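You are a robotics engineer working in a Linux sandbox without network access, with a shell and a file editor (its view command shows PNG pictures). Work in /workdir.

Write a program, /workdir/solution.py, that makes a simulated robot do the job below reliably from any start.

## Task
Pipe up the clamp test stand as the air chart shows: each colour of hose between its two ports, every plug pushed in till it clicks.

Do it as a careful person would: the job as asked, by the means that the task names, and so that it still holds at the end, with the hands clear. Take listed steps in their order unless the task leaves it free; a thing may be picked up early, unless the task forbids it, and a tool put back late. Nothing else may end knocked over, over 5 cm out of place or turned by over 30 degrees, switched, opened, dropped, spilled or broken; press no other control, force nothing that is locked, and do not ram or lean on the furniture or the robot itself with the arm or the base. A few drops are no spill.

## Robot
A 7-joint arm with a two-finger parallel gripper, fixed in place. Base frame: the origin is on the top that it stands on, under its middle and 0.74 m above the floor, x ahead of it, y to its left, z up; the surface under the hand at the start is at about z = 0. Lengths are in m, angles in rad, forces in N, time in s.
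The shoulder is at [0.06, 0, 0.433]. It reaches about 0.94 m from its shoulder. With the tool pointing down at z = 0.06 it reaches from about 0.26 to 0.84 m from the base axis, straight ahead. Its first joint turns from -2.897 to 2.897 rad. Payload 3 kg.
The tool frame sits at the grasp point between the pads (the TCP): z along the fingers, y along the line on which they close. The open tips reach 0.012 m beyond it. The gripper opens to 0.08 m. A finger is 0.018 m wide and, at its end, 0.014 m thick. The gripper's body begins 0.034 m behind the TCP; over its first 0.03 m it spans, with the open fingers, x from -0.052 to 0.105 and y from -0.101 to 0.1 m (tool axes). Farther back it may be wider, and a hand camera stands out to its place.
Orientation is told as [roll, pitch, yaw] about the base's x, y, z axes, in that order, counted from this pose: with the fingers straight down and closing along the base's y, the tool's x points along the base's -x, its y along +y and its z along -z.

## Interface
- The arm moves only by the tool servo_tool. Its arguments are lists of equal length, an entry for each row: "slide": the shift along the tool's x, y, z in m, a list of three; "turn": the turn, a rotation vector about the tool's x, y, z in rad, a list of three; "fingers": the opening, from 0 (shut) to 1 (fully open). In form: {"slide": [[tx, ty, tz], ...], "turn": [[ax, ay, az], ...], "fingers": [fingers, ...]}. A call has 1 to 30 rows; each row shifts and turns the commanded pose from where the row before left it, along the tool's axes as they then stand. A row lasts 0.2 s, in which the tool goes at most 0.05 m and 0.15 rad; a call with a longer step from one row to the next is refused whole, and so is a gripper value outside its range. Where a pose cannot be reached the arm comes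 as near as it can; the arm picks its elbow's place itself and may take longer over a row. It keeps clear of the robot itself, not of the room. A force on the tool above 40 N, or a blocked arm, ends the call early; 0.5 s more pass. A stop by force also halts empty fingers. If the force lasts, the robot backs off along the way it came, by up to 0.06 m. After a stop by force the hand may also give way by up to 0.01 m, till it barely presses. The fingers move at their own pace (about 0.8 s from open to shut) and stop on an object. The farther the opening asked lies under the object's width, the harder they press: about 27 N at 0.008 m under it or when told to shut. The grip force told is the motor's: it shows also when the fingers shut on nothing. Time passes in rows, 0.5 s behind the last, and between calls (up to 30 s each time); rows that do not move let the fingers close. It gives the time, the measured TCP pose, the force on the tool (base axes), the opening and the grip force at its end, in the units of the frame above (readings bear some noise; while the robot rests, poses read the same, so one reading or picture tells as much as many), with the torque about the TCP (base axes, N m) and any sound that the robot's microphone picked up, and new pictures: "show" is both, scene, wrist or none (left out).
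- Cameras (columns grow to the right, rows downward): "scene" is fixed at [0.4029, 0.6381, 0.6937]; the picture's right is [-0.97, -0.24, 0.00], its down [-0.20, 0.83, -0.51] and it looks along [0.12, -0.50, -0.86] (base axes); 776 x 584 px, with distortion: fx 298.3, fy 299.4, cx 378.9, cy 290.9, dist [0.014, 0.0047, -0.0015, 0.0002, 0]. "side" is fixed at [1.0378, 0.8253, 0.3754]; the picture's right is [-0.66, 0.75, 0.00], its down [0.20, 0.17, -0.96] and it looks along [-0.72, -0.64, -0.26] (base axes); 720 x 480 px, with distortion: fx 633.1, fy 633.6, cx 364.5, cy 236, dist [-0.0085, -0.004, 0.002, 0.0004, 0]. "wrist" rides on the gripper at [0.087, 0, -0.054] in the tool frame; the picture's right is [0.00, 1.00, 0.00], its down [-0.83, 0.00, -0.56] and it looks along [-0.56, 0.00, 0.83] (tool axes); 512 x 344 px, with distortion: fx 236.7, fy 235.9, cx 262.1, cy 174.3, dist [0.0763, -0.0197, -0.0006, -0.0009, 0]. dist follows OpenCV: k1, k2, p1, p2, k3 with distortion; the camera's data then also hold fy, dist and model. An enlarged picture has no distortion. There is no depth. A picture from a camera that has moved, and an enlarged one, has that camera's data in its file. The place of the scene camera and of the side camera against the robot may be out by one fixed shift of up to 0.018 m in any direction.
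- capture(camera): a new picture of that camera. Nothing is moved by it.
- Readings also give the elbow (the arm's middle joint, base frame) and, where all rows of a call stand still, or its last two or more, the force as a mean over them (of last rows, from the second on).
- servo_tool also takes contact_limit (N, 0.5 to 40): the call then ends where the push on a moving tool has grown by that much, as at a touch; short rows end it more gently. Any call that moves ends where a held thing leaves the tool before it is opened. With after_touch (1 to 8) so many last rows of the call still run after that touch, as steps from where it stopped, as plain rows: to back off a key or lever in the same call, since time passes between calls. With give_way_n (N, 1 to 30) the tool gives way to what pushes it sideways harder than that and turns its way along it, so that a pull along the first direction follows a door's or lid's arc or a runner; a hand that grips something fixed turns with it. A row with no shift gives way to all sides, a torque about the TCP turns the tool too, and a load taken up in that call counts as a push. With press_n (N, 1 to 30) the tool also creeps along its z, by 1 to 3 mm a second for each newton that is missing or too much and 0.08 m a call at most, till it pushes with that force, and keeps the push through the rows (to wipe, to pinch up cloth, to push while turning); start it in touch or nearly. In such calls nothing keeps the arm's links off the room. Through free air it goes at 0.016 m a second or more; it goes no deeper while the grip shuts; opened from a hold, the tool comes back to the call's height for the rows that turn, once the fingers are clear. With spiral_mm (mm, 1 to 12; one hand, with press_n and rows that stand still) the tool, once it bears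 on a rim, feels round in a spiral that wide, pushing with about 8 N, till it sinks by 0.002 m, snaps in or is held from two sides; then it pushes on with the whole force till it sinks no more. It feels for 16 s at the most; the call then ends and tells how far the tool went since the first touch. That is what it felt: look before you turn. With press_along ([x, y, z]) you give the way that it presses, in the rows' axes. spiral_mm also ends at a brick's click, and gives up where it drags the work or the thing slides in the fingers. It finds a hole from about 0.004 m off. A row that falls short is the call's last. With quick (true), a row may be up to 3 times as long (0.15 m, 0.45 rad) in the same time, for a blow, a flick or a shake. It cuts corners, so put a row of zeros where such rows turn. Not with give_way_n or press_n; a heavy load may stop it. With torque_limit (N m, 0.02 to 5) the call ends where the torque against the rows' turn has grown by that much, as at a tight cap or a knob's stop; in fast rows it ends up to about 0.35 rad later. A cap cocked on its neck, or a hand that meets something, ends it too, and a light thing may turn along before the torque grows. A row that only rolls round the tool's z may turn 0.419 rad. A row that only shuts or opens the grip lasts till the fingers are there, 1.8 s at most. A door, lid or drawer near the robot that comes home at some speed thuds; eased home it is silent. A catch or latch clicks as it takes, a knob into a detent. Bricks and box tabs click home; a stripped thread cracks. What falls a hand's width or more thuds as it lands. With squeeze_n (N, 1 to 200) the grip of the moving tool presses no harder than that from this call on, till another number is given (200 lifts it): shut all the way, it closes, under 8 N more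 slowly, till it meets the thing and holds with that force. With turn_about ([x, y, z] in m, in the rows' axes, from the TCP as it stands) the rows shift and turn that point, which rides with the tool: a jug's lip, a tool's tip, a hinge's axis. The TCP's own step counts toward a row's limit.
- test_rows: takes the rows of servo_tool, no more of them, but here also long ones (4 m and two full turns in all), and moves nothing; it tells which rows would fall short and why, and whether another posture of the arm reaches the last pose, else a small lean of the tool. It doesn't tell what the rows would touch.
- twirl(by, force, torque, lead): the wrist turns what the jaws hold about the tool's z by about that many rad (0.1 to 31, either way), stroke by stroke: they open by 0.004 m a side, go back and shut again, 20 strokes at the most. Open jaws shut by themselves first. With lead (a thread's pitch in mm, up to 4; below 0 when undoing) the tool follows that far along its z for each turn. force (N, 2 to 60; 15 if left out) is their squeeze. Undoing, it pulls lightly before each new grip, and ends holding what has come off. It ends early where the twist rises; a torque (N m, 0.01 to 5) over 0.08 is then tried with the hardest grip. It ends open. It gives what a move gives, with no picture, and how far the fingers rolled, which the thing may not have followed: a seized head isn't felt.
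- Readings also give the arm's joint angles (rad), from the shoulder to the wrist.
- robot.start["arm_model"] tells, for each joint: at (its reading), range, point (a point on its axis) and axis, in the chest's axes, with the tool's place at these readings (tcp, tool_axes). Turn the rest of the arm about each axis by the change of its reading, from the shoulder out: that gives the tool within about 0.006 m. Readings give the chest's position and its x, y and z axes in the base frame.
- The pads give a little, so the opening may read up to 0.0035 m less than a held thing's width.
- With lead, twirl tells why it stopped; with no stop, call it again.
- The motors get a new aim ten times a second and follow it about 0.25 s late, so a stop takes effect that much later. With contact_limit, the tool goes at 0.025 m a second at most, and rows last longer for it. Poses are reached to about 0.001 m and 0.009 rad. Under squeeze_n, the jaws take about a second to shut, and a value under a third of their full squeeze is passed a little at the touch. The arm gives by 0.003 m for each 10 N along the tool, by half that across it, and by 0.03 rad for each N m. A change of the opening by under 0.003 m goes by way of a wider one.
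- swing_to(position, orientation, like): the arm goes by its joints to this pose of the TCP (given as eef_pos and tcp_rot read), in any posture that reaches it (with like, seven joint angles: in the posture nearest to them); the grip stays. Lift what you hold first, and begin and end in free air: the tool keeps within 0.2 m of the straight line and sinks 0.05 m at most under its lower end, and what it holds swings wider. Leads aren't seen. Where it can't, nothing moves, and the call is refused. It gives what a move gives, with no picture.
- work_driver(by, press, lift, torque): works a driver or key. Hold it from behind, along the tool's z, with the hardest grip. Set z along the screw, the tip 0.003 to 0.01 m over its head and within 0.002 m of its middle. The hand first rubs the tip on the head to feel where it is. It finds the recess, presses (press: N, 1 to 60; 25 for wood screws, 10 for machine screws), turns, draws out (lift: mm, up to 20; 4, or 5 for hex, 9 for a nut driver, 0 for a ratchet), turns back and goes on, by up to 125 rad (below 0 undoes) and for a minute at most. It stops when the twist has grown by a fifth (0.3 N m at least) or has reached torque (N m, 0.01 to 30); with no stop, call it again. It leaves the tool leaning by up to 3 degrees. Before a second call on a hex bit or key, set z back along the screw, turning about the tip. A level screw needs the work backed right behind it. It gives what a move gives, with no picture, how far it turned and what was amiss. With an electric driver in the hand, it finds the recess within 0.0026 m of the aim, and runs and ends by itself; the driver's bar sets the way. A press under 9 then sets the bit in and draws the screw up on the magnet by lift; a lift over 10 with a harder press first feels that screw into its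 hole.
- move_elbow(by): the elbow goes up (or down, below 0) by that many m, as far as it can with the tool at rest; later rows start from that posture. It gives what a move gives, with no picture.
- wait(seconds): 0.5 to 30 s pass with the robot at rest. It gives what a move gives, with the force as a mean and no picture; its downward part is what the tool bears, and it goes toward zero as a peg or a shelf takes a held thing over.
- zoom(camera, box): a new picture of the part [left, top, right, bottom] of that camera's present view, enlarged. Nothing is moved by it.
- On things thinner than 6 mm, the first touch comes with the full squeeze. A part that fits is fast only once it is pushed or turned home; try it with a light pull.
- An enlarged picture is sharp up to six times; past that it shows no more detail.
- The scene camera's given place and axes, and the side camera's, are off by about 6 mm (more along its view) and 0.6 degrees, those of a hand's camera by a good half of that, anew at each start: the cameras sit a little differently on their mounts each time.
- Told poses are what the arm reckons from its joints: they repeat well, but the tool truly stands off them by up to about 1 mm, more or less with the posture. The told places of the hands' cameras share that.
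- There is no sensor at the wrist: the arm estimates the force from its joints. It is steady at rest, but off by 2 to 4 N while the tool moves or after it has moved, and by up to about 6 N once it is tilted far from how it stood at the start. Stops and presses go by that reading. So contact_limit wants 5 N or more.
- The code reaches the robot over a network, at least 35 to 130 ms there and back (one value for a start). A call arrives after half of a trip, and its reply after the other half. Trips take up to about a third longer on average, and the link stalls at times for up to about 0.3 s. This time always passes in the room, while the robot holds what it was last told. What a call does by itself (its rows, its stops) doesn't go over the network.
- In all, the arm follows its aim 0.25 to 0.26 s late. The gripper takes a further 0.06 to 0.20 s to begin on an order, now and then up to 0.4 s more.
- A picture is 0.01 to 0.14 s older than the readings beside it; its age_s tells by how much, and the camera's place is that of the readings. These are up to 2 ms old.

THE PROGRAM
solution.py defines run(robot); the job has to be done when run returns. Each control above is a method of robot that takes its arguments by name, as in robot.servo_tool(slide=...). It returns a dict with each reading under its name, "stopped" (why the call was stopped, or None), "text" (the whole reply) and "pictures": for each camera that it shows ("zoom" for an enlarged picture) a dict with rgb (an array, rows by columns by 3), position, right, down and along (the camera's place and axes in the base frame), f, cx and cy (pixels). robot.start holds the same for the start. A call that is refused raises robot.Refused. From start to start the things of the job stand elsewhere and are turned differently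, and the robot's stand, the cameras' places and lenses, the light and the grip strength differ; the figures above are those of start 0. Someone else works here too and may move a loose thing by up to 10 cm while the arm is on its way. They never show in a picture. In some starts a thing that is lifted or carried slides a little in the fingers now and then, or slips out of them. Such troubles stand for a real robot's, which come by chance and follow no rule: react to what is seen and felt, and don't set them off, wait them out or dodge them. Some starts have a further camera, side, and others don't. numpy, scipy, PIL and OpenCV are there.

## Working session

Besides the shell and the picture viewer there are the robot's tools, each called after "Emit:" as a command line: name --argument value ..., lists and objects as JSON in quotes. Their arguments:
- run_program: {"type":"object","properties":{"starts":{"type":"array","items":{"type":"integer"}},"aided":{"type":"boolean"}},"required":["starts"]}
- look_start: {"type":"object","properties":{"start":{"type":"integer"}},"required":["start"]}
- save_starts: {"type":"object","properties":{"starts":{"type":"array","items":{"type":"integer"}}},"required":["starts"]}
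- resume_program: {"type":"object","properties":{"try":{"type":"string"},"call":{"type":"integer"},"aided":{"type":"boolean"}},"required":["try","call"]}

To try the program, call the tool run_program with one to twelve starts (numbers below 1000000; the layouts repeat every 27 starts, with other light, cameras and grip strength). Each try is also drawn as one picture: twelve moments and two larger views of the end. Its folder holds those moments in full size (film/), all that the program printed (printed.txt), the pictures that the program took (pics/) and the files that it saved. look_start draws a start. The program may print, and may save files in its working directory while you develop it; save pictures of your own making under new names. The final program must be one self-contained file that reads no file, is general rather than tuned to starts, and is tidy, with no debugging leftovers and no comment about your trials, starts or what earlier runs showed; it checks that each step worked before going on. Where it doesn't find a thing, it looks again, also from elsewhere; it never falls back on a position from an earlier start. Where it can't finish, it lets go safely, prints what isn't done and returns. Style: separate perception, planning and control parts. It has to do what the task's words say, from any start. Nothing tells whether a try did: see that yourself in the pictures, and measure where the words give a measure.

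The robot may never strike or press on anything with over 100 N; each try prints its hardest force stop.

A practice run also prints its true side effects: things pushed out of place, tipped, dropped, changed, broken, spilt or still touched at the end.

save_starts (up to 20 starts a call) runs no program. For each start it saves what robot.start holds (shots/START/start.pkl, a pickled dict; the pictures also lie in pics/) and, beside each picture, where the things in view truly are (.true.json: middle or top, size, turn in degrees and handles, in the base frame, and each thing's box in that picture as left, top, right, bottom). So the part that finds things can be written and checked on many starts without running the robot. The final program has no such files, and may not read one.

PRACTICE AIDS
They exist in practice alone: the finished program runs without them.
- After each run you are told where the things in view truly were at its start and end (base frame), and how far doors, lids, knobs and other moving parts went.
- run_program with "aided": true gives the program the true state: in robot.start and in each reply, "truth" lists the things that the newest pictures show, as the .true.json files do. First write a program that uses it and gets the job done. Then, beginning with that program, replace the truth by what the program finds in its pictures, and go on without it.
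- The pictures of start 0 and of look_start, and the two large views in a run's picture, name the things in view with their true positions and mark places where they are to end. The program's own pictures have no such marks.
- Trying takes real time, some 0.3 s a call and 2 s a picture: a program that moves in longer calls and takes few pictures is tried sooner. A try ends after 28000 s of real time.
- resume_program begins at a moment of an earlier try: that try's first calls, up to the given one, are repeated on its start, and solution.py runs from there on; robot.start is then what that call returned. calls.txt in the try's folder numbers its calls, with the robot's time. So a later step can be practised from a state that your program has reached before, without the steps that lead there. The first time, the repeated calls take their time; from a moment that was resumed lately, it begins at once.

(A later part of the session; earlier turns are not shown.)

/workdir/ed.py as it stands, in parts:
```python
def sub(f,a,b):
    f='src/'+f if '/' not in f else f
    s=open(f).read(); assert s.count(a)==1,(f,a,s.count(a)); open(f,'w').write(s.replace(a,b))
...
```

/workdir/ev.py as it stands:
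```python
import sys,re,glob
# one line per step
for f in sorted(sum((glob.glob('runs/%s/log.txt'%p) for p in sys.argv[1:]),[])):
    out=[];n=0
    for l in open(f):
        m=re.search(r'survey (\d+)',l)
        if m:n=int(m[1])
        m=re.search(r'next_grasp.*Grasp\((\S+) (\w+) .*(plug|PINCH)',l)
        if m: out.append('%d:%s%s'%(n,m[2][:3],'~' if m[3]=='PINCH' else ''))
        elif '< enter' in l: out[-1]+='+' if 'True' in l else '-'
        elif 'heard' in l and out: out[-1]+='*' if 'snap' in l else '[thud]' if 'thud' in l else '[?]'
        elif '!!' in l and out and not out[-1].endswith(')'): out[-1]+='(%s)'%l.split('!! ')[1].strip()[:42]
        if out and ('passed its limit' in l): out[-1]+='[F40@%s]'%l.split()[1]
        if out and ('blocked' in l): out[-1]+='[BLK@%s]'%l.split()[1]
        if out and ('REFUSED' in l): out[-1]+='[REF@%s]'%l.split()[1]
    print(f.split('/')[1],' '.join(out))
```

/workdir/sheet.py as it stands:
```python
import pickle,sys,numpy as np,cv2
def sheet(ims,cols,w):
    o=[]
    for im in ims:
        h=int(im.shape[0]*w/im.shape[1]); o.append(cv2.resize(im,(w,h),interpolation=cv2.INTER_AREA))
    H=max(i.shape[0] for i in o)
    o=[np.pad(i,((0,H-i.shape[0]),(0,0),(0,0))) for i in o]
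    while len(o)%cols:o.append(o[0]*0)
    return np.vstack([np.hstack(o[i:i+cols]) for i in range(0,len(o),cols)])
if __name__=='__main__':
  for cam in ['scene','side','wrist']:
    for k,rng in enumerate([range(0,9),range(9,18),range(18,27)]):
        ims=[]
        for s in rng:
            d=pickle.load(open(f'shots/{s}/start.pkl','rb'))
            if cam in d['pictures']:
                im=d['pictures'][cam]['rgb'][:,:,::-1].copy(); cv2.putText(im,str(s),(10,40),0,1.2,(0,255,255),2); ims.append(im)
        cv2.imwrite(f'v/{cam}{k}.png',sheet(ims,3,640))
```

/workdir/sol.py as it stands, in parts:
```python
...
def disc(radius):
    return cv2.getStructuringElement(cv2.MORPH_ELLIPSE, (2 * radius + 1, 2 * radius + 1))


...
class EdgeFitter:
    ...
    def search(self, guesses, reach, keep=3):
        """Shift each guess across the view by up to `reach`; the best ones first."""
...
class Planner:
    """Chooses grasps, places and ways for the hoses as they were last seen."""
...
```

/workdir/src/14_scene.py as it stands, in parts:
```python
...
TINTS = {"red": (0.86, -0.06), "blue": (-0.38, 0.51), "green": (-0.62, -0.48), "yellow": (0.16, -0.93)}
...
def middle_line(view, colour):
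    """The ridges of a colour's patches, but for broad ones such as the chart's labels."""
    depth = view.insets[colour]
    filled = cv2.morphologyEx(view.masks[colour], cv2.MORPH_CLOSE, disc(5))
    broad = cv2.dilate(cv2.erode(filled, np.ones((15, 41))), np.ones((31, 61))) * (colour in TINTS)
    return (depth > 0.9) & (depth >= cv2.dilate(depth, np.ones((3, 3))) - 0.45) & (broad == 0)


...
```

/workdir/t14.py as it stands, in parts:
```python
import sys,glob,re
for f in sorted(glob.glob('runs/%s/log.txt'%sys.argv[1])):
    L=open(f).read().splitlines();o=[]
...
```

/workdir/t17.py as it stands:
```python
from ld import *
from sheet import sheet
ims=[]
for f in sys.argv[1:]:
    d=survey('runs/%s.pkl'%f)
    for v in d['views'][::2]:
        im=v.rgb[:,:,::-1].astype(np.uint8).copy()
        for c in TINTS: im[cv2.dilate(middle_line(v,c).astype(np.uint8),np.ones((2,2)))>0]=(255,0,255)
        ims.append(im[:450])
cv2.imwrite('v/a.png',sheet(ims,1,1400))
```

View /workdir/v/a.png

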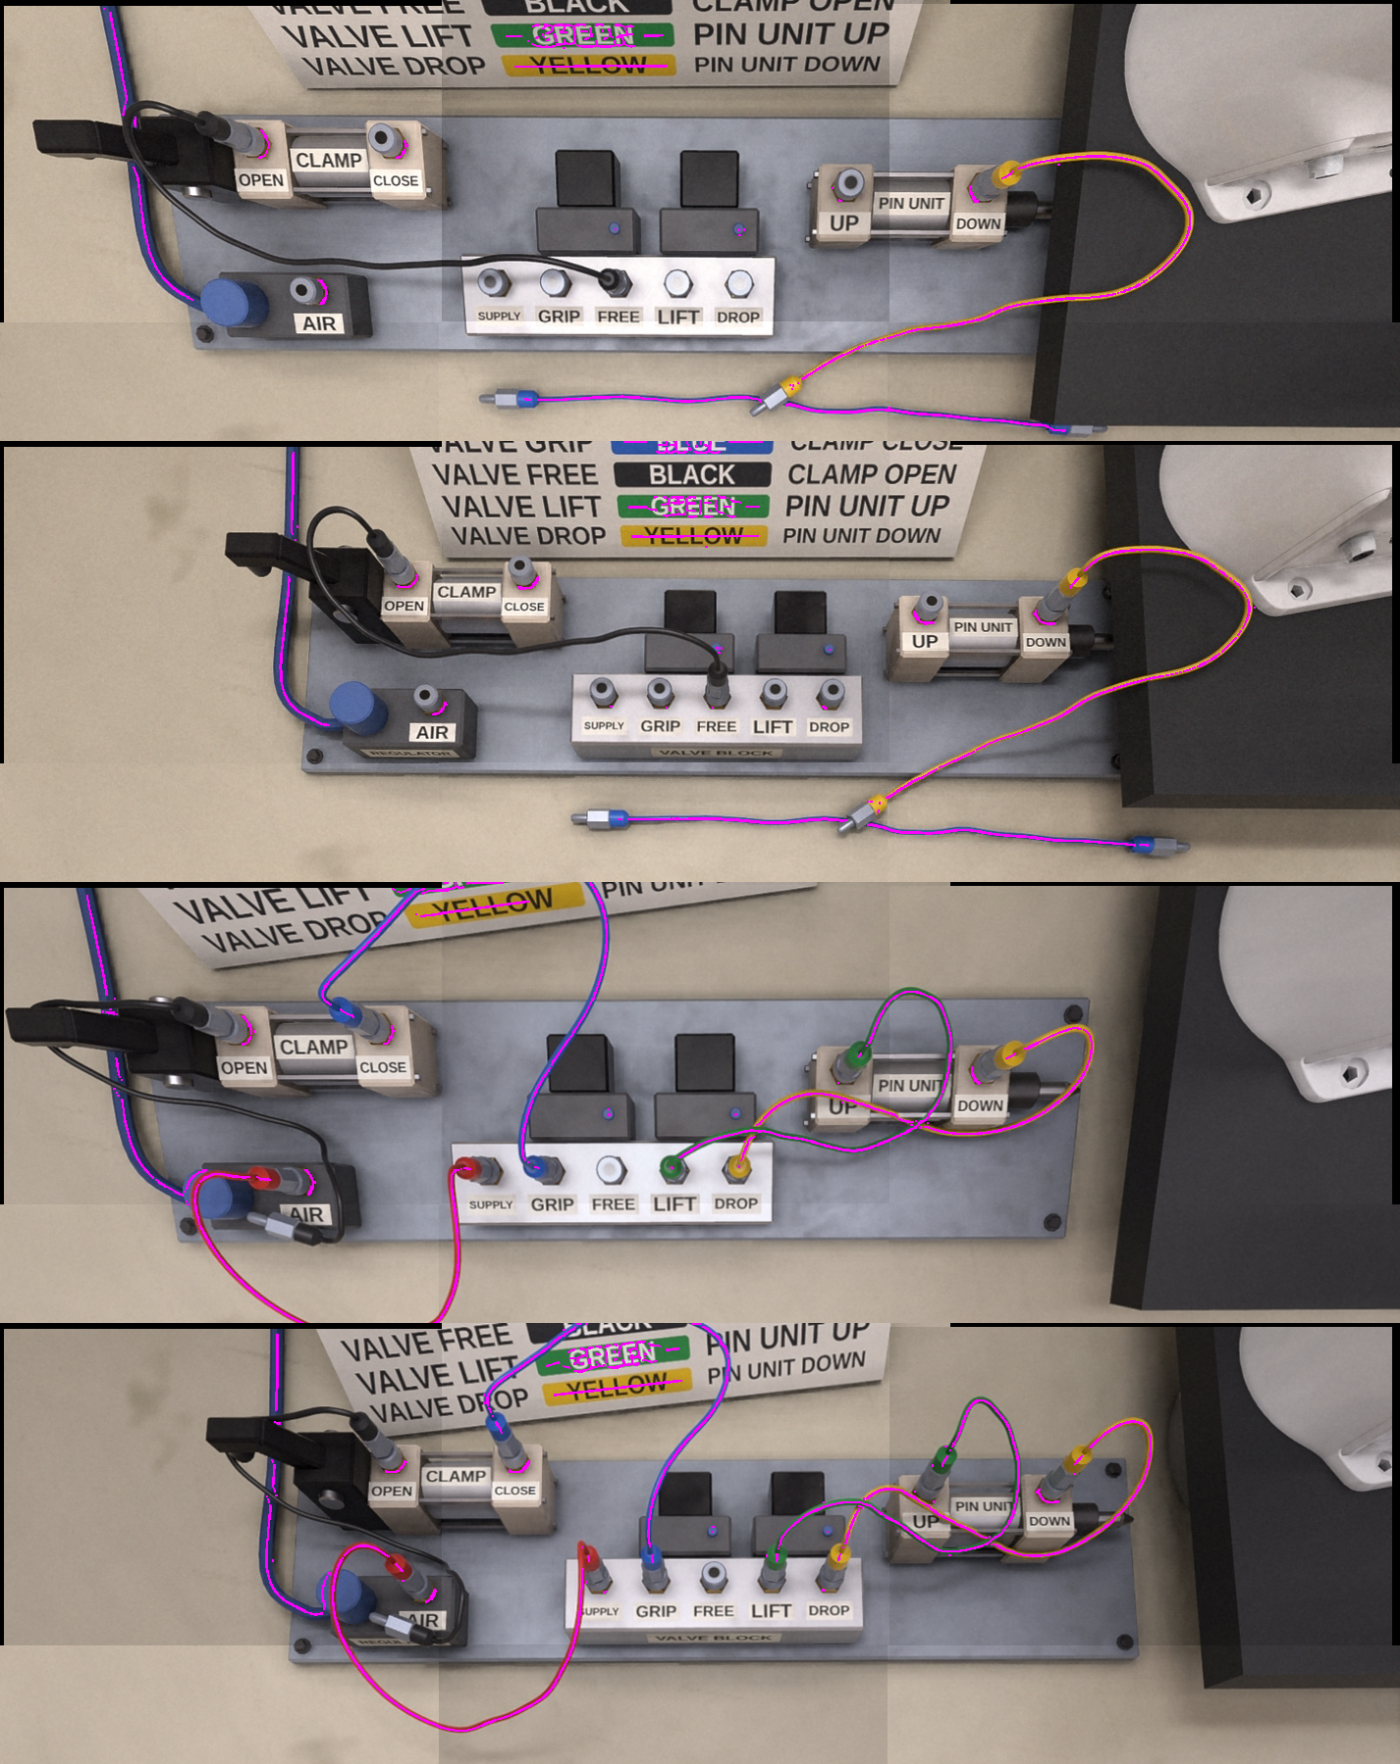

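```bash
cd /workdir && python - <<'E'
from ed import *
sub('14_scene.py','cv2.dilate(cv2.erode(filled, disc(13)), disc(19)) * (colour in TINTS)','cv2.dilate(cv2.erode(filled, np.ones((15, 41))), np.ones((31, 61))) * (colour in TINTS)')
E
./build.sh; python t17.py 018_start54/s06 018_start33/s20; python - <<'E'
import cv2
im=cv2.imread('/workdir/v/a.png');cv2.imwrite('/workdir/v/a.png',cv2.resize(im,None,fx=.6,fy=.6,interpolation=cv2.INTER_AREA))
E
cat > tails/yellow.py <<'E'

_ONLY=('yellow','green')
_pg0=Planner.plug_grasps;_pi0=Planner.pinches
Planner.plug_grasps=lambda self,c,p: _pg0(self,c,p) if c in _ONLY else []
Planner.pinches=lambda self,c: _pi0(self,c) if c in _ONLY else []
VIEW_SHIFTS=VIEW_SHIFTS[:1]
MOST_STEPS=8
E
./build.sh tails/debug.py tails/yellow.py
```

```text
(no output)
```

View /workdir/v/a.png

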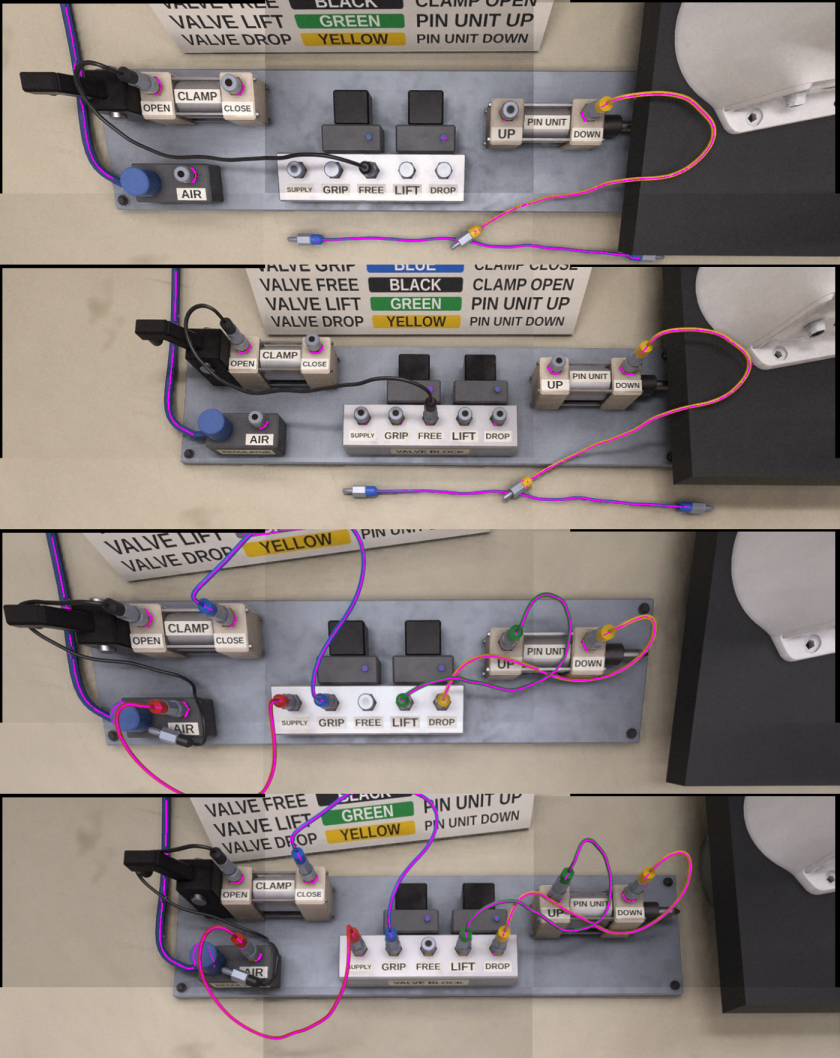

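Emit:
run_program --starts '[54,82,57,9]'

```text
start 54: the program ran to its end; ended at 523 s after 424 calls; force stops 0; side effects: none; picture: runs/019_start54/film.png
truly, at the start (base frame, m): green air hose middle [0.388, 0.358, 0.004]; green air plug middle [0.609, 0.367, 0.007], turned -87.0 degrees; green air plug middle [0.168, 0.343, 0.007], turned -87.0 degrees; black air hose middle [0.412, 0.282, 0.004]; black air plug middle [0.629, 0.319, 0.007], turned -80.0 degrees; black air plug middle [0.196, 0.238, 0.007], turned -79.0 degrees; red air hose middle [0.339, 0.302, 0.004]; red air plug middle [0.559, 0.32, 0.007], turned -85.0 degrees; red air plug middle [0.119, 0.289, 0.007], turned -86.0 degrees; yellow air hose middle [0.54, 0.242, 0.004]; yellow air plug middle [0.761, 0.243, 0.007], turned -89.0 degrees; yellow air plug middle [0.32, 0.234, 0.007], turned -88.0 degrees; blue air hose middle [0.301, 0.217, 0.004]; blue air plug middle [0.522, 0.211, 0.007], turned -92.0 degrees; blue air plug middle [0.081, 0.23, 0.007], turned -93.0 degrees; air chart middle [0.446, -0.106, 0.133], turned -180.0 degrees
truly, at the end (base frame, m): green air hose middle [0.3, 0.088, 0.074]; green air plug middle [0.388, 0.127, 0.068], turned 109.0 degrees; green air plug middle [0.277, 0.066, 0.08], turned 175.0 degrees; black air hose middle [0.412, 0.282, 0.004]; black air plug middle [0.629, 0.319, 0.007], turned -80.0 degrees; black air plug middle [0.196, 0.238, 0.007], turned -78.0 degrees; red air hose middle [0.339, 0.301, 0.004]; red air plug middle [0.559, 0.32, 0.007], turned -86.0 degrees; red air plug middle [0.119, 0.289, 0.007], turned -86.0 degrees; yellow air hose middle [0.31, 0.048, 0.103]; yellow air plug middle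 [0.346, 0.127, 0.068], turned 10.0 degrees; yellow air plug middle [0.188, 0.066, 0.08], turned 20.0 degrees; blue air hose middle [0.301, 0.216, 0.004]; blue air plug middle [0.521, 0.209, 0.007], turned -91.0 degrees; blue air plug middle [0.081, 0.23, 0.007], turned -93.0 degrees
Stopped: no hose that is still to do can be taken.
Not done: no plug in valve SUPPLY, valve GRIP, valve FREE, regulator AIR, clamp CLOSE, clamp OPEN.

start 82: the program ran to its end; ended at 508 s after 411 calls; force stops 0; side effects: none; picture: runs/019_start82/film.png
truly, at the start (base frame, m): green air hose middle [0.321, 0.373, 0.004]; green air plug middle [0.541, 0.381, 0.007], turned -88.0 degrees; green air plug middle [0.1, 0.361, 0.007], turned -87.0 degrees; black air hose middle [0.515, 0.373, 0.003]; black air plug middle [0.731, 0.327, 0.007], turned -102.0 degrees; black air plug middle [0.298, 0.413, 0.007], turned -101.0 degrees; red air hose middle [0.349, 0.308, 0.004]; red air plug middle [0.57, 0.316, 0.007], turned -88.0 degrees; red air plug middle [0.129, 0.306, 0.007], turned -89.0 degrees; yellow air hose middle [0.504, 0.276, 0.004]; yellow air plug middle [0.724, 0.263, 0.007], turned -93.0 degrees; yellow air plug middle [0.283, 0.282, 0.007], turned -92.0 degrees; blue air hose middle [0.318, 0.258, 0.004]; blue air plug middle [0.538, 0.253, 0.007], turned -92.0 degrees; blue air plug middle [0.097, 0.269, 0.007], turned -92.0 degrees; air chart middle [0.438, -0.073, 0.133], turned 178.0 degrees
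truly, at the end (base frame, m): green air hose middle [0.349, 0.137, 0.086]; green air plug middle [0.388, 0.177, 0.068], turned 92.0 degrees; green air plug middle [0.277, 0.116, 0.08], turned 175.0 degrees; black air hose middle [0.514, 0.368, 0.004]; black air plug middle [0.73, 0.327, 0.007], turned -100.0 degrees; black air plug middle [0.298, 0.413, 0.007], turned -102.0 degrees; red air hose middle [0.348, 0.31, 0.004]; red air plug middle [0.569, 0.316, 0.007], turned -87.0 degrees; red air plug middle [0.128, 0.306, 0.007], turned -86.0 degrees; yellow air hose middle [0.226, 0.164, 0.081]; yellow air plug middle [0.346, 0.177, 0.068], turned -108.0 degrees; yellow air plug middle [0.188, 0.116, 0.08], turned -84.0 degrees; blue air hose middle [0.318, 0.259, 0.004]; blue air plug middle [0.538, 0.253, 0.007], turned -92.0 degrees; blue air plug middle [0.097, 0.269, 0.007], turned -92.0 degrees
Stopped: no hose that is still to do can be taken.
Not done: no plug in valve SUPPLY, valve GRIP, valve FREE, regulator AIR, clamp CLOSE, clamp OPEN.

start 57: the program ran to its end; ended at 329 s after 304 calls; force stops 0; side effects: none; picture: runs/019_start57/film.png
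truly, at the start (base frame, m): green air hose middle [0.437, 0.319, 0.003]; green air plug middle [0.655, 0.313, 0.007], turned -81.0 degrees; green air plug middle [0.218, 0.339, 0.007], turned -90.0 degrees; black air hose middle [0.642, 0.26, 0.005]; black air plug middle [0.852, 0.209, 0.007], turned -90.0 degrees; black air plug middle [0.432, 0.301, 0.007], turned -84.0 degrees; red air hose middle [0.393, 0.319, 0.005]; red air plug middle [0.608, 0.35, 0.007], turned -94.0 degrees; red air plug middle [0.18, 0.264, 0.007], turned -80.0 degrees; yellow air hose middle [0.579, 0.241, 0.004]; yellow air plug middle [0.797, 0.271, 0.007], turned -79.0 degrees; yellow air plug middle [0.36, 0.244, 0.007], turned -100.0 degrees; blue air hose middle [0.307, 0.219, 0.004]; blue air plug middle [0.527, 0.204, 0.007], turned -94.0 degrees; blue air plug middle [0.087, 0.239, 0.007], turned -95.0 degrees; air chart middle [0.513, -0.124, 0.133], turned 176.0 degrees
truly, at the end (base frame, m): green air hose middle [0.288, 0.099, 0.078]; green air plug middle [0.277, 0.066, 0.08], turned -65.0 degrees; green air plug middle [0.388, 0.127, 0.068], turned 18.0 degrees; black air hose middle [0.62, 0.222, 0.004]; black air plug middle [0.839, 0.209, 0.007], turned -94.0 degrees; black air plug middle [0.416, 0.286, 0.007], turned -127.0 degrees; red air hose middle [0.393, 0.341, 0.004]; red air plug middle [0.609, 0.35, 0.007], turned -96.0 degrees; red air plug middle [0.185, 0.276, 0.007], turned -71.0 degrees; yellow air hose middle [0.226, 0.137, 0.087]; yellow air plug middle [0.346, 0.127, 0.068], turned -77.0 degrees; yellow air plug middle [0.188, 0.066, 0.08], turned 159.0 degrees; blue air hose middle [0.307, 0.219, 0.004]; blue air plug middle [0.527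, 0.204, 0.007], turned -94.0 degrees; blue air plug middle [0.087, 0.239, 0.007], turned -95.0 degrees
Stopped: no hose that is still to do can be taken.
Not done: no plug in valve SUPPLY, valve GRIP, valve FREE, regulator AIR, clamp CLOSE, clamp OPEN.

start 9: the program ran to its end; ended at 407 s after 351 calls; force stops 1, the hardest at 50 N; side effects: none; picture: runs/019_start9/film.png
truly, at the start (base frame, m): green air hose middle [0.285, 0.316, 0.004]; green air plug middle [0.505, 0.331, 0.007], turned -86.0 degrees; green air plug middle [0.065, 0.295, 0.007], turned -85.0 degrees; black air hose middle [0.586, 0.318, 0.004]; black air plug middle [0.805, 0.338, 0.007], turned -84.0 degrees; black air plug middle [0.367, 0.292, 0.007], turned -84.0 degrees; red air hose middle [0.421, 0.25, 0.004]; red air plug middle [0.632, 0.255, 0.007], turned -66.0 degrees; red air plug middle [0.208, 0.245, 0.007], turned -69.0 degrees; yellow air hose middle [0.493, 0.261, 0.004]; yellow air plug middle [0.713, 0.279, 0.007], turned -89.0 degrees; yellow air plug middle [0.275, 0.231, 0.007], turned -82.0 degrees; blue air hose middle [0.38, 0.202, 0.004]; blue air plug middle [0.601, 0.205, 0.007], turned -90.0 degrees; blue air plug middle [0.159, 0.205, 0.007], turned -90.0 degrees; air chart middle [0.42, -0.119, 0.133], turned 178.0 degrees
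truly, at the end (base frame, m): green air hose middle [0.329, 0.087, 0.086]; green air plug middle [0.327, 0.066, 0.08], turned -61.0 degrees; green air plug middle [0.438, 0.127, 0.068], turned -46.0 degrees; black air hose middle [0.335, 0.098, 0.027]; black air plug middle [0.239, 0.264, 0.009], turned -146.0 degrees; black air plug middle [0.3, 0.029, 0.017], turned 50.0 degrees; red air hose middle [0.424, 0.243, 0.004]; red air plug middle [0.644, 0.251, 0.007], turned -82.0 degrees; red air plug middle [0.203, 0.243, 0.007], turned -88.0 degrees; yellow air hose middle [0.288, 0.143, 0.084]; yellow air plug middle [0.238, 0.066, 0.081], turned -63.0 degrees; yellow air plug middle [0.396, 0.127, 0.068], turned 38.0 degrees; blue air hose middle [0.38, 0.202, 0.004]; blue air plug middle [0.601, 0.205, 0.007], turned -90.0 degrees; blue air plug middle [0.159, 0.205, 0.007], turned -90.0 degrees
Stopped: no hose that is still to do can be taken.
Not done: no plug in valve SUPPLY, valve GRIP, valve FREE, regulator AIR, clamp CLOSE, clamp OPEN.
```

```bash
cd /workdir; python ev.py '019_start*'; cat > sh.py <<'E'
import sys,glob,cv2
from sheet import sheet
# usage: sh.py cols w pattern...
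def rd(f):
    im=cv2.imread(f)
    if f.split('/')[-1][0] in 'sr':
        im=im[:int(im.shape[0]*.92),int(im.shape[1]*.1):int(im.shape[1]*.92)].copy()
        cv2.putText(im,f.split('/')[1][9:],(20,im.shape[0]-20),0,1.2,(255,0,0),3)
    return im
ims=[rd(f) for p in sys.argv[3:] for f in (sorted(glob.glob('runs/'+p.rstrip('$')))[-1:] if p.endswith('$') else sorted(glob.glob('runs/'+p)))]
cv2.imwrite('v/a.jpg',sheet(ims,int(sys.argv[1]),int(sys.argv[2])),[1,88])
E
python sh.py 4 480 '019_start54/r0[2-9].jpg' '019_start82/r0[2-9].jpg' '019_start57/r0[2-9].jpg' '019_start9/r0[2-9].jpg'; grep -n -B8 -A3 "passed its" runs/019_start9/log.txt
```

```text
019_start54 1:yel~ 2:yel+* 3:yel+*[?][thud] 4:yel+* 5:gre+* 6:gre~ 7:gre+*
019_start57 1:yel[REF@c83]+* 2:yel+* 3:gre+* 4:gre+*
019_start82 1:yel~ 2:yel-+* 3:yel+* 4:gre+* 5:gre~ 6:gre~ 7:gre+*
019_start9 1:yel+* 2:yel+*[?][F40@c159][thud] 3:yel+* 4:gre+* 5:gre+*
120- 171.2 c152 < enter . -> True
121- 173.0 c153     servo [0.2427, 0.074, 0.0915] h420 l-46 F [-2.6, -1.6, 10.5] w 0.0144    heard: snap
122- 174.1 c154     servo [0.2426, 0.0741, 0.0908] h420 l-46 F [-3.0, -2.1, 15.2] w 0.0144   
123- 175.1 c155     servo [0.2426, 0.0741, 0.0908] h420 l-46 F [-3.7, -3.1, 2.8] w 0.0144   
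124- 175.1 c155 > let_go
125- 176.4 c156     servo [0.2434, 0.075, 0.0908] h420 l-46 F [-2.3, -0.5, 1.5] w 0.0224   
126- 177.8 c157     servo [0.2534, 0.0931, 0.1122] h420 l-46 F [-5.1, -1.5, 0.1] w 0.0224   
127- 179.0 c158     servo [0.2716, 0.1246, 0.1464] h420 l-46 F [-3.1, 0.1, 0.9] w 0.0224   
128: 181.2 c159     servo [0.2671, 0.1126, 0.2608] h417 l-53 F [-3.5, 0.7, -0.2] w 0.0224  OFF 0.041 STOP stopped in row 8: the force on the tool passed its limit at 50 N (the readings are from after the stop); the c heard: pop
129- 182.8 c160     servo [0.2667, 0.1122, 0.2607] h418 l-52 F [-2.8, 0.4, 1.5] w 0.08   
130- 187.1 c161     swing [0.4102, 0.217, 0.4374] h270 l22 F [-0.9, 0.4, -0.5] w 0.08    heard: thud
131- 187.9 c162     servo [0.4101, 0.217, 0.4373] h270 l22 F [-0.9, 0.8, -0.3] w 0.08   
```

View /workdir/v/a.jpg

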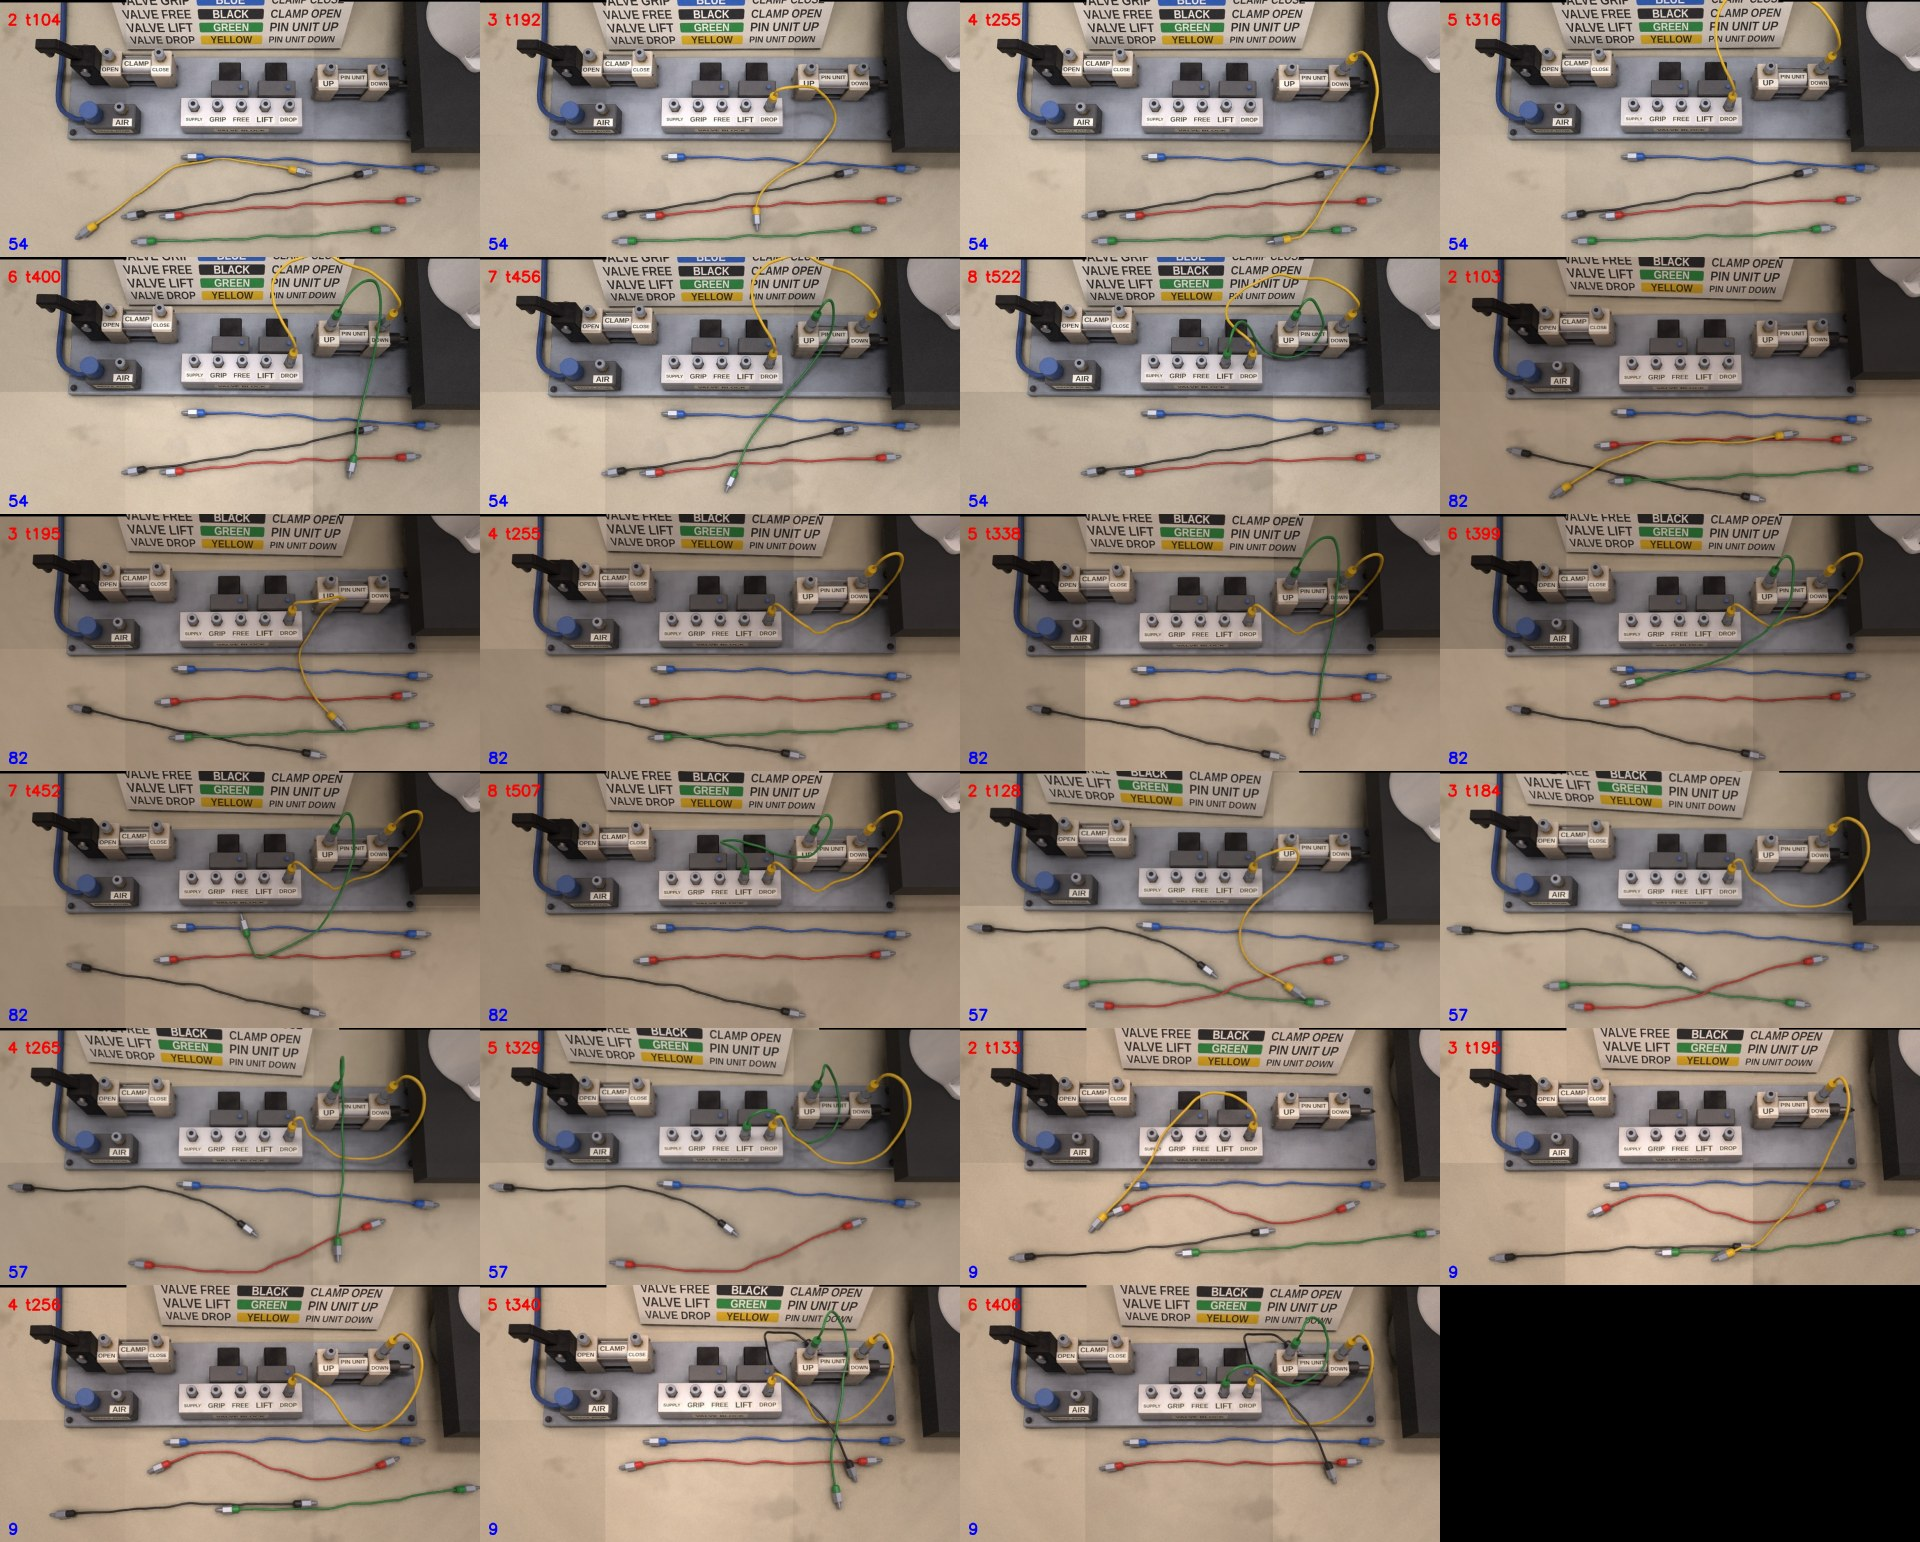

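```bash
cd /workdir && cat > st.py <<'E'
import sys,re
# st.py run step : log lines of one step
n=0
for l in open('runs/%s/log.txt'%sys.argv[1]):
    m=re.search(r'survey (\d+)',l)
    if m:n=int(m[1])
    if str(n) in sys.argv[2].split(',') and (len(sys.argv)<4 or re.search(sys.argv[3],l)): print(re.sub(r' +',' ',l.rstrip())[:190])
E
for a in "54 3" "9 2" "82 3" "57 2"; do set -- $a; echo == $a; python st.py 019_start$1 $2 'swing|next_grasp|second|heard|yellow'; done; python st.py 019_start54 3 | tail -12
```

```text
== 54 3
 192.1 c168 survey 3 red 214 {'yellow'} [0.56 0.321 0.007] h6 t0 [0.117 0.289 0.007] h-177 t0
 192.1 c168 survey 3 blue 193 {'yellow'} [0.523 0.209 0.007] h0 t0
 192.1 c168 survey 3 black 296 {'yellow'} [0.63 0.319 0.007] h9 t0 [0.194 0.238 0.007] h-168 t0
 192.1 c168 survey 3 yellow 233 {'valve DROP'} [0.367 0.326 0.007] h87 t0
 192.1 c168 < next_grasp . -> Grasp(0.8 yellow Pose([0.3665 0.3177 0.016 ] h87 l45.0) plug tail 0.00)
 200.5 c170 swing [0.3984, 0.3443, 0.3313] h234 l-1 F [-0.1, 0.4, 0.1] w 0.0499
 203.6 c171 swing [0.3663, 0.3182, 0.2396] h112 l44 F [-0.7, -0.4, -1.9] w 0.0499
 205.4 c172 swing [0.3667, 0.3179, 0.0564] h87 l45 F [-1.0, 0.1, -1.4] w 0.0499
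 213.7 c179 < second_seat yellow Part([-0.001 0.0003 0.0126] [0.713 0.005 0.701]) pin unit DOWN Pose([0.3657 0.317 0.0863] h93 l44.7) -> Pose([0.1958 0.0721 0.0881] h392 l-45.5)
 216.2 c180 swing [0.3664, 0.3177, 0.193] h108 l45 F [0.2, -0.5, -2.7] w 0.0147
 217.6 c181 swing [0.3662, 0.3176, 0.2991] h128 l40 F [-0.1, -0.4, -2.5] w 0.0147
 220.6 c182 swing [0.3236, 0.2558, 0.2391] h250 l-7 F [-0.5, -0.2, -0.5] w 0.0147
 222.9 c183 swing [0.3371, 0.1984, 0.2397] h314 l-3 F [0.2, 1.3, -1.0] w 0.0147
 225.3 c184 swing [0.1961, 0.0726, 0.1996] h385 l-51 F [-0.5, 0.7, -0.7] w 0.0142
 226.7 c185 swing [0.1956, 0.0719, 0.1121] h392 l-46 F [0.7, 0.4, -0.4] w 0.0142
 233.0 c190 servo [0.1965, 0.0716, 0.0889] h392 l-46 F [-1.4, -0.6, 10.7] w 0.0142 heard: snap
 241.2 c196 servo [0.246, 0.102, 0.3007] h392 l-46 F [-0.4, 0.7, -0.4] w 0.0222 heard: pop
 247.2 c198 swing [0.3604, 0.218, 0.4373] h270 l22 F [1.1, -0.3, 0.0] w 0.08 heard: thud
 250.9 c206 swing [0.5397, 0.2179, 0.4378] h270 l22 F [0.1, -0.1, -0.3] w 0.08
 254.4 c214 swing [0.4296, 0.3696, 0.4226] h270 l40 F [1.2, -0.8, 1.4] w 0.08
== 9 2
 133.4 c132 survey 2 yellow 230 {'valve DROP'} [0.67 0.275 0.007] h48 t0
 133.4 c132 < next_grasp . -> Grasp(3.6 yellow Pose([0.6645 0.269 0.016 ] h60 l41.0) plug tail 0.00)
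 141.7 c134 swing [0.5733, 0.3196, 0.3309] h214 l-5 F [0.2, -0.8, -0.1] w 0.05
 144.7 c135 swing [0.6653, 0.269, 0.2389] h79 l41 F [1.7, 1.2, 1.2] w 0.05
 146.3 c136 swing [0.6649, 0.2685, 0.0563] h60 l41 F [1.5, -0.2, -1.2] w 0.05
 154.2 c143 < second_seat yellow Part([0.0009 0. 0.0138] [ 0.716 -0.019 0.698]) pin unit DOWN Pose([0.6642 0.2693 0.0862] h62 l45.6) -> Pose([0.2423 0.0742 0.0903] h420 l-45.7)
 156.8 c144 swing [0.6216, 0.2464, 0.2656] h79 l45 F [2.5, 0.3, -0.3] w 0.0144
 160.2 c145 swing [0.5594, 0.2205, 0.2397] h218 l-3 F [0.1, -0.5, -0.3] w 0.0144
 162.9 c146 swing [0.3485, 0.1971, 0.2402] h316 l-2 F [0.2, 0.0, 0.0] w 0.0144
 165.5 c147 swing [0.2423, 0.0743, 0.1992] h409 l-46 F [-2.4, 1.4, 2.2] w 0.0144
 166.9 c148 swing [0.2426, 0.0745, 0.1142] h420 l-46 F [-2.2, -0.1, 2.0] w 0.0144
 173.0 c153 servo [0.2427, 0.074, 0.0915] h420 l-46 F [-2.6, -1.6, 10.5] w 0.0144 heard: snap
 181.2 c159 servo [0.2671, 0.1126, 0.2608] h417 l-53 F [-3.5, 0.7, -0.2] w 0.0224 OFF 0.041 STOP stopped in row 8: the force on the tool passed its limit at 50 N (the readings are from after
 187.1 c161 swing [0.4102, 0.217, 0.4374] h270 l22 F [-0.9, 0.4, -0.5] w 0.08 heard: thud
 191.0 c169 swing [0.5901, 0.2168, 0.4371] h270 l22 F [-1.8, 0.5, 1.0] w 0.08
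 194.4 c177 swing [0.4801, 0.3682, 0.4226] h270 l40 F [-1.8, -1.1, 0.4] w 0.08
== 82 3
 194.7 c173 survey 3 red 231 {'yellow'} [0.568 0.313 0.007] h3 t0 [0.125 0.305 0.007] h-177 t0
 194.7 c173 survey 3 blue 281 {'yellow'} [0.538 0.252 0.009] h0 t0 [0.095 0.268 0.007] h180 t0
 194.7 c173 survey 3 yellow 231 {'valve DROP'} [0.253 0.353 0.007] h135 t0
 194.7 c173 < next_grasp . -> Grasp(4.5 yellow Pose([0.2583 0.3468 0.016 ] h135 l45.0) plug tail 0.00)
 204.4 c175 swing [0.3445, 0.383, 0.3308] h233 l18 F [0.0, 0.6, 0.0] w 0.0499
 206.5 c176 swing [0.2586, 0.3471, 0.2392] h157 l44 F [-0.5, 0.6, 0.9] w 0.0499
 207.8 c177 swing [0.2586, 0.347, 0.1478] h145 l45 F [0.0, 0.2, 0.6] w 0.0499
 209.0 c178 swing [0.2584, 0.3467, 0.0559] h135 l45 F [0.1, -0.3, 0.9] w 0.0499
 216.4 c185 < second_seat yellow Part([-0.0032 -0.0007 0.0146] [ 0.715 -0.002 0.699]) pin unit DOWN Pose([0.2592 0.3459 0.0888] h134 l46.3) -> Pose([0.1981 0.1224 0.0879] h396 l-45.7)
 218.5 c186 swing [0.2593, 0.3459, 0.1939] h147 l46 F [-0.2, -0.4, -1.6] w 0.0144
 219.9 c187 swing [0.259, 0.3471, 0.2995] h163 l43 F [0.4, -0.1, -1.3] w 0.0144
 222.4 c188 swing [0.2445, 0.2906, 0.2399] h269 l-2 F [1.6, -0.4, 0.9] w 0.0144
 224.6 c189 swing [0.2945, 0.2469, 0.2395] h328 l-3 F [-0.7, 0.8, -0.7] w 0.0144
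 226.8 c190 swing [0.1979, 0.1219, 0.1992] h390 l-46 F [-0.8, 2.3, -2.3] w 0.0144
 228.2 c191 swing [0.1982, 0.1222, 0.1125] h396 l-45 F [-0.2, 0.6, -0.9] w 0.0144
 234.2 c196 servo [0.1972, 0.123, 0.0899] h396 l-47 F [-1.4, -0.3, 9.0] w 0.0144 heard: snap
 247.9 c204 swing [0.3598, 0.2667, 0.4378] h270 l22 F [-0.2, 0.1, -1.8] w 0.0794
 251.3 c212 swing [0.5402, 0.2662, 0.4373] h270 l22 F [-1.0, 0.3, -1.8] w 0.0794
 254.6 c220 swing [0.4299, 0.4181, 0.4226] h270 l40 F [0.2, -0.2, -2.3] w 0.0794
== 57 2
 127.8 c133 survey 2 red 226 {'yellow'} [0.178 0.263 0.007] h-171 t0 [0.609 0.348 0.007] h-3 t0
 127.8 c133 survey 2 blue 217 {'yellow'} [0.525 0.203 0.007] h-3 t0
 127.8 c133 survey 2 yellow 259 {'valve DROP'} [0.256 0.324 0.007] h147 t0
 127.8 c133 < next_grasp . -> Grasp(4.2 yellow Pose([0.263 0.3193 0.016 ] h147 l45.0) plug tail 0.00)
 137.3 c135 swing [0.2632, 0.3196, 0.24] h167 l45 F [0.4, 2.6, -1.7] w 0.0501
 138.5 c136 swing [0.2632, 0.3195, 0.1473] h156 l45 F [1.5, 1.6, -2.4] w 0.0501
 139.7 c137 swing [0.2627, 0.3192, 0.0558] h147 l45 F [3.6, 1.0, -1.9] w 0.0501
 147.1 c144 < second_seat yellow Part([-0.0017 -0.0001 0.0131] [ 0.704 -0.005 0.71 ]) pin unit DOWN Pose([0.264 0.3188 0.0873] h145 l47.3) -> Pose([0.1959 0.0711 0.0881] h392 l-44.8)
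 149.1 c145 swing [0.2641, 0.3189, 0.1936] h157 l47 F [2.7, 1.7, -3.3] w 0.0144
 150.3 c146 swing [0.2646, 0.3194, 0.2997] h171 l45 F [1.5, 1.1, -3.9] w 0.0144
 152.6 c147 swing [0.2827, 0.2574, 0.2397] h265 l-1 F [0.0, -0.8, 0.0] w 0.0144
 154.7 c148 swing [0.3381, 0.1965, 0.2397] h317 l-2 F [-0.9, -1.1, -1.0] w 0.0144
 157.0 c149 swing [0.1967, 0.0715, 0.1991] h384 l-51 F [-1.5, -0.5, -1.8] w 0.0144
 158.3 c150 swing [0.1957, 0.0712, 0.1117] h392 l-45 F [0.6, -0.8, -1.3] w 0.0144
 163.9 c155 servo [0.197, 0.0713, 0.088] h392 l-45 F [-0.9, -2.6, 7.9] w 0.0144 heard: snap
 177.7 c163 swing [0.3593, 0.2168, 0.4372] h270 l22 F [-0.9, -1.5, -0.9] w 0.0795
 180.7 c171 swing [0.5398, 0.2161, 0.4371] h270 l22 F [-1.1, -1.1, 1.7] w 0.0795
 183.5 c179 swing [0.4299, 0.3677, 0.4228] h270 l40 F [-0.5, -2.3, 0.5] w 0.0795
 235.1 c192 > let_go
 236.3 c193 servo [0.1962, 0.0714, 0.0882] h392 l-46 F [-0.3, 0.6, 0.9] w 0.0222
 237.7 c194 servo [0.2152, 0.0835, 0.1083] h392 l-46 F [0.0, -0.5, 0.5] w 0.0222
 239.0 c195 servo [0.245, 0.1015, 0.1422] h392 l-47 F [-1.8, -3.6, -3.3] w 0.0222
 241.2 c196 servo [0.246, 0.102, 0.3007] h392 l-46 F [-0.4, 0.7, -0.4] w 0.0222 heard: pop
 242.9 c197 servo [0.246, 0.102, 0.3008] h392 l-46 F [-0.4, 0.6, -0.1] w 0.08
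 247.2 c198 swing [0.3604, 0.218, 0.4373] h270 l22 F [1.1, -0.3, 0.0] w 0.08 heard: thud
 248.0 c199 servo [0.3603, 0.2179, 0.4372] h270 l22 F [1.1, -0.2, 0.2] w 0.08
 250.9 c206 swing [0.5397, 0.2179, 0.4378] h270 l22 F [0.1, -0.1, -0.3] w 0.08
 251.7 c207 servo [0.5398, 0.2178, 0.4378] h270 l22 F [0.0, -0.2, -0.4] w 0.08
 254.4 c214 swing [0.4296, 0.3696, 0.4226] h270 l40 F [1.2, -0.8, 1.4] w 0.08
 255.2 c215 servo [0.4296, 0.3695, 0.4225] h270 l40 F [1.0, -0.9, 1.1] w 0.08
```

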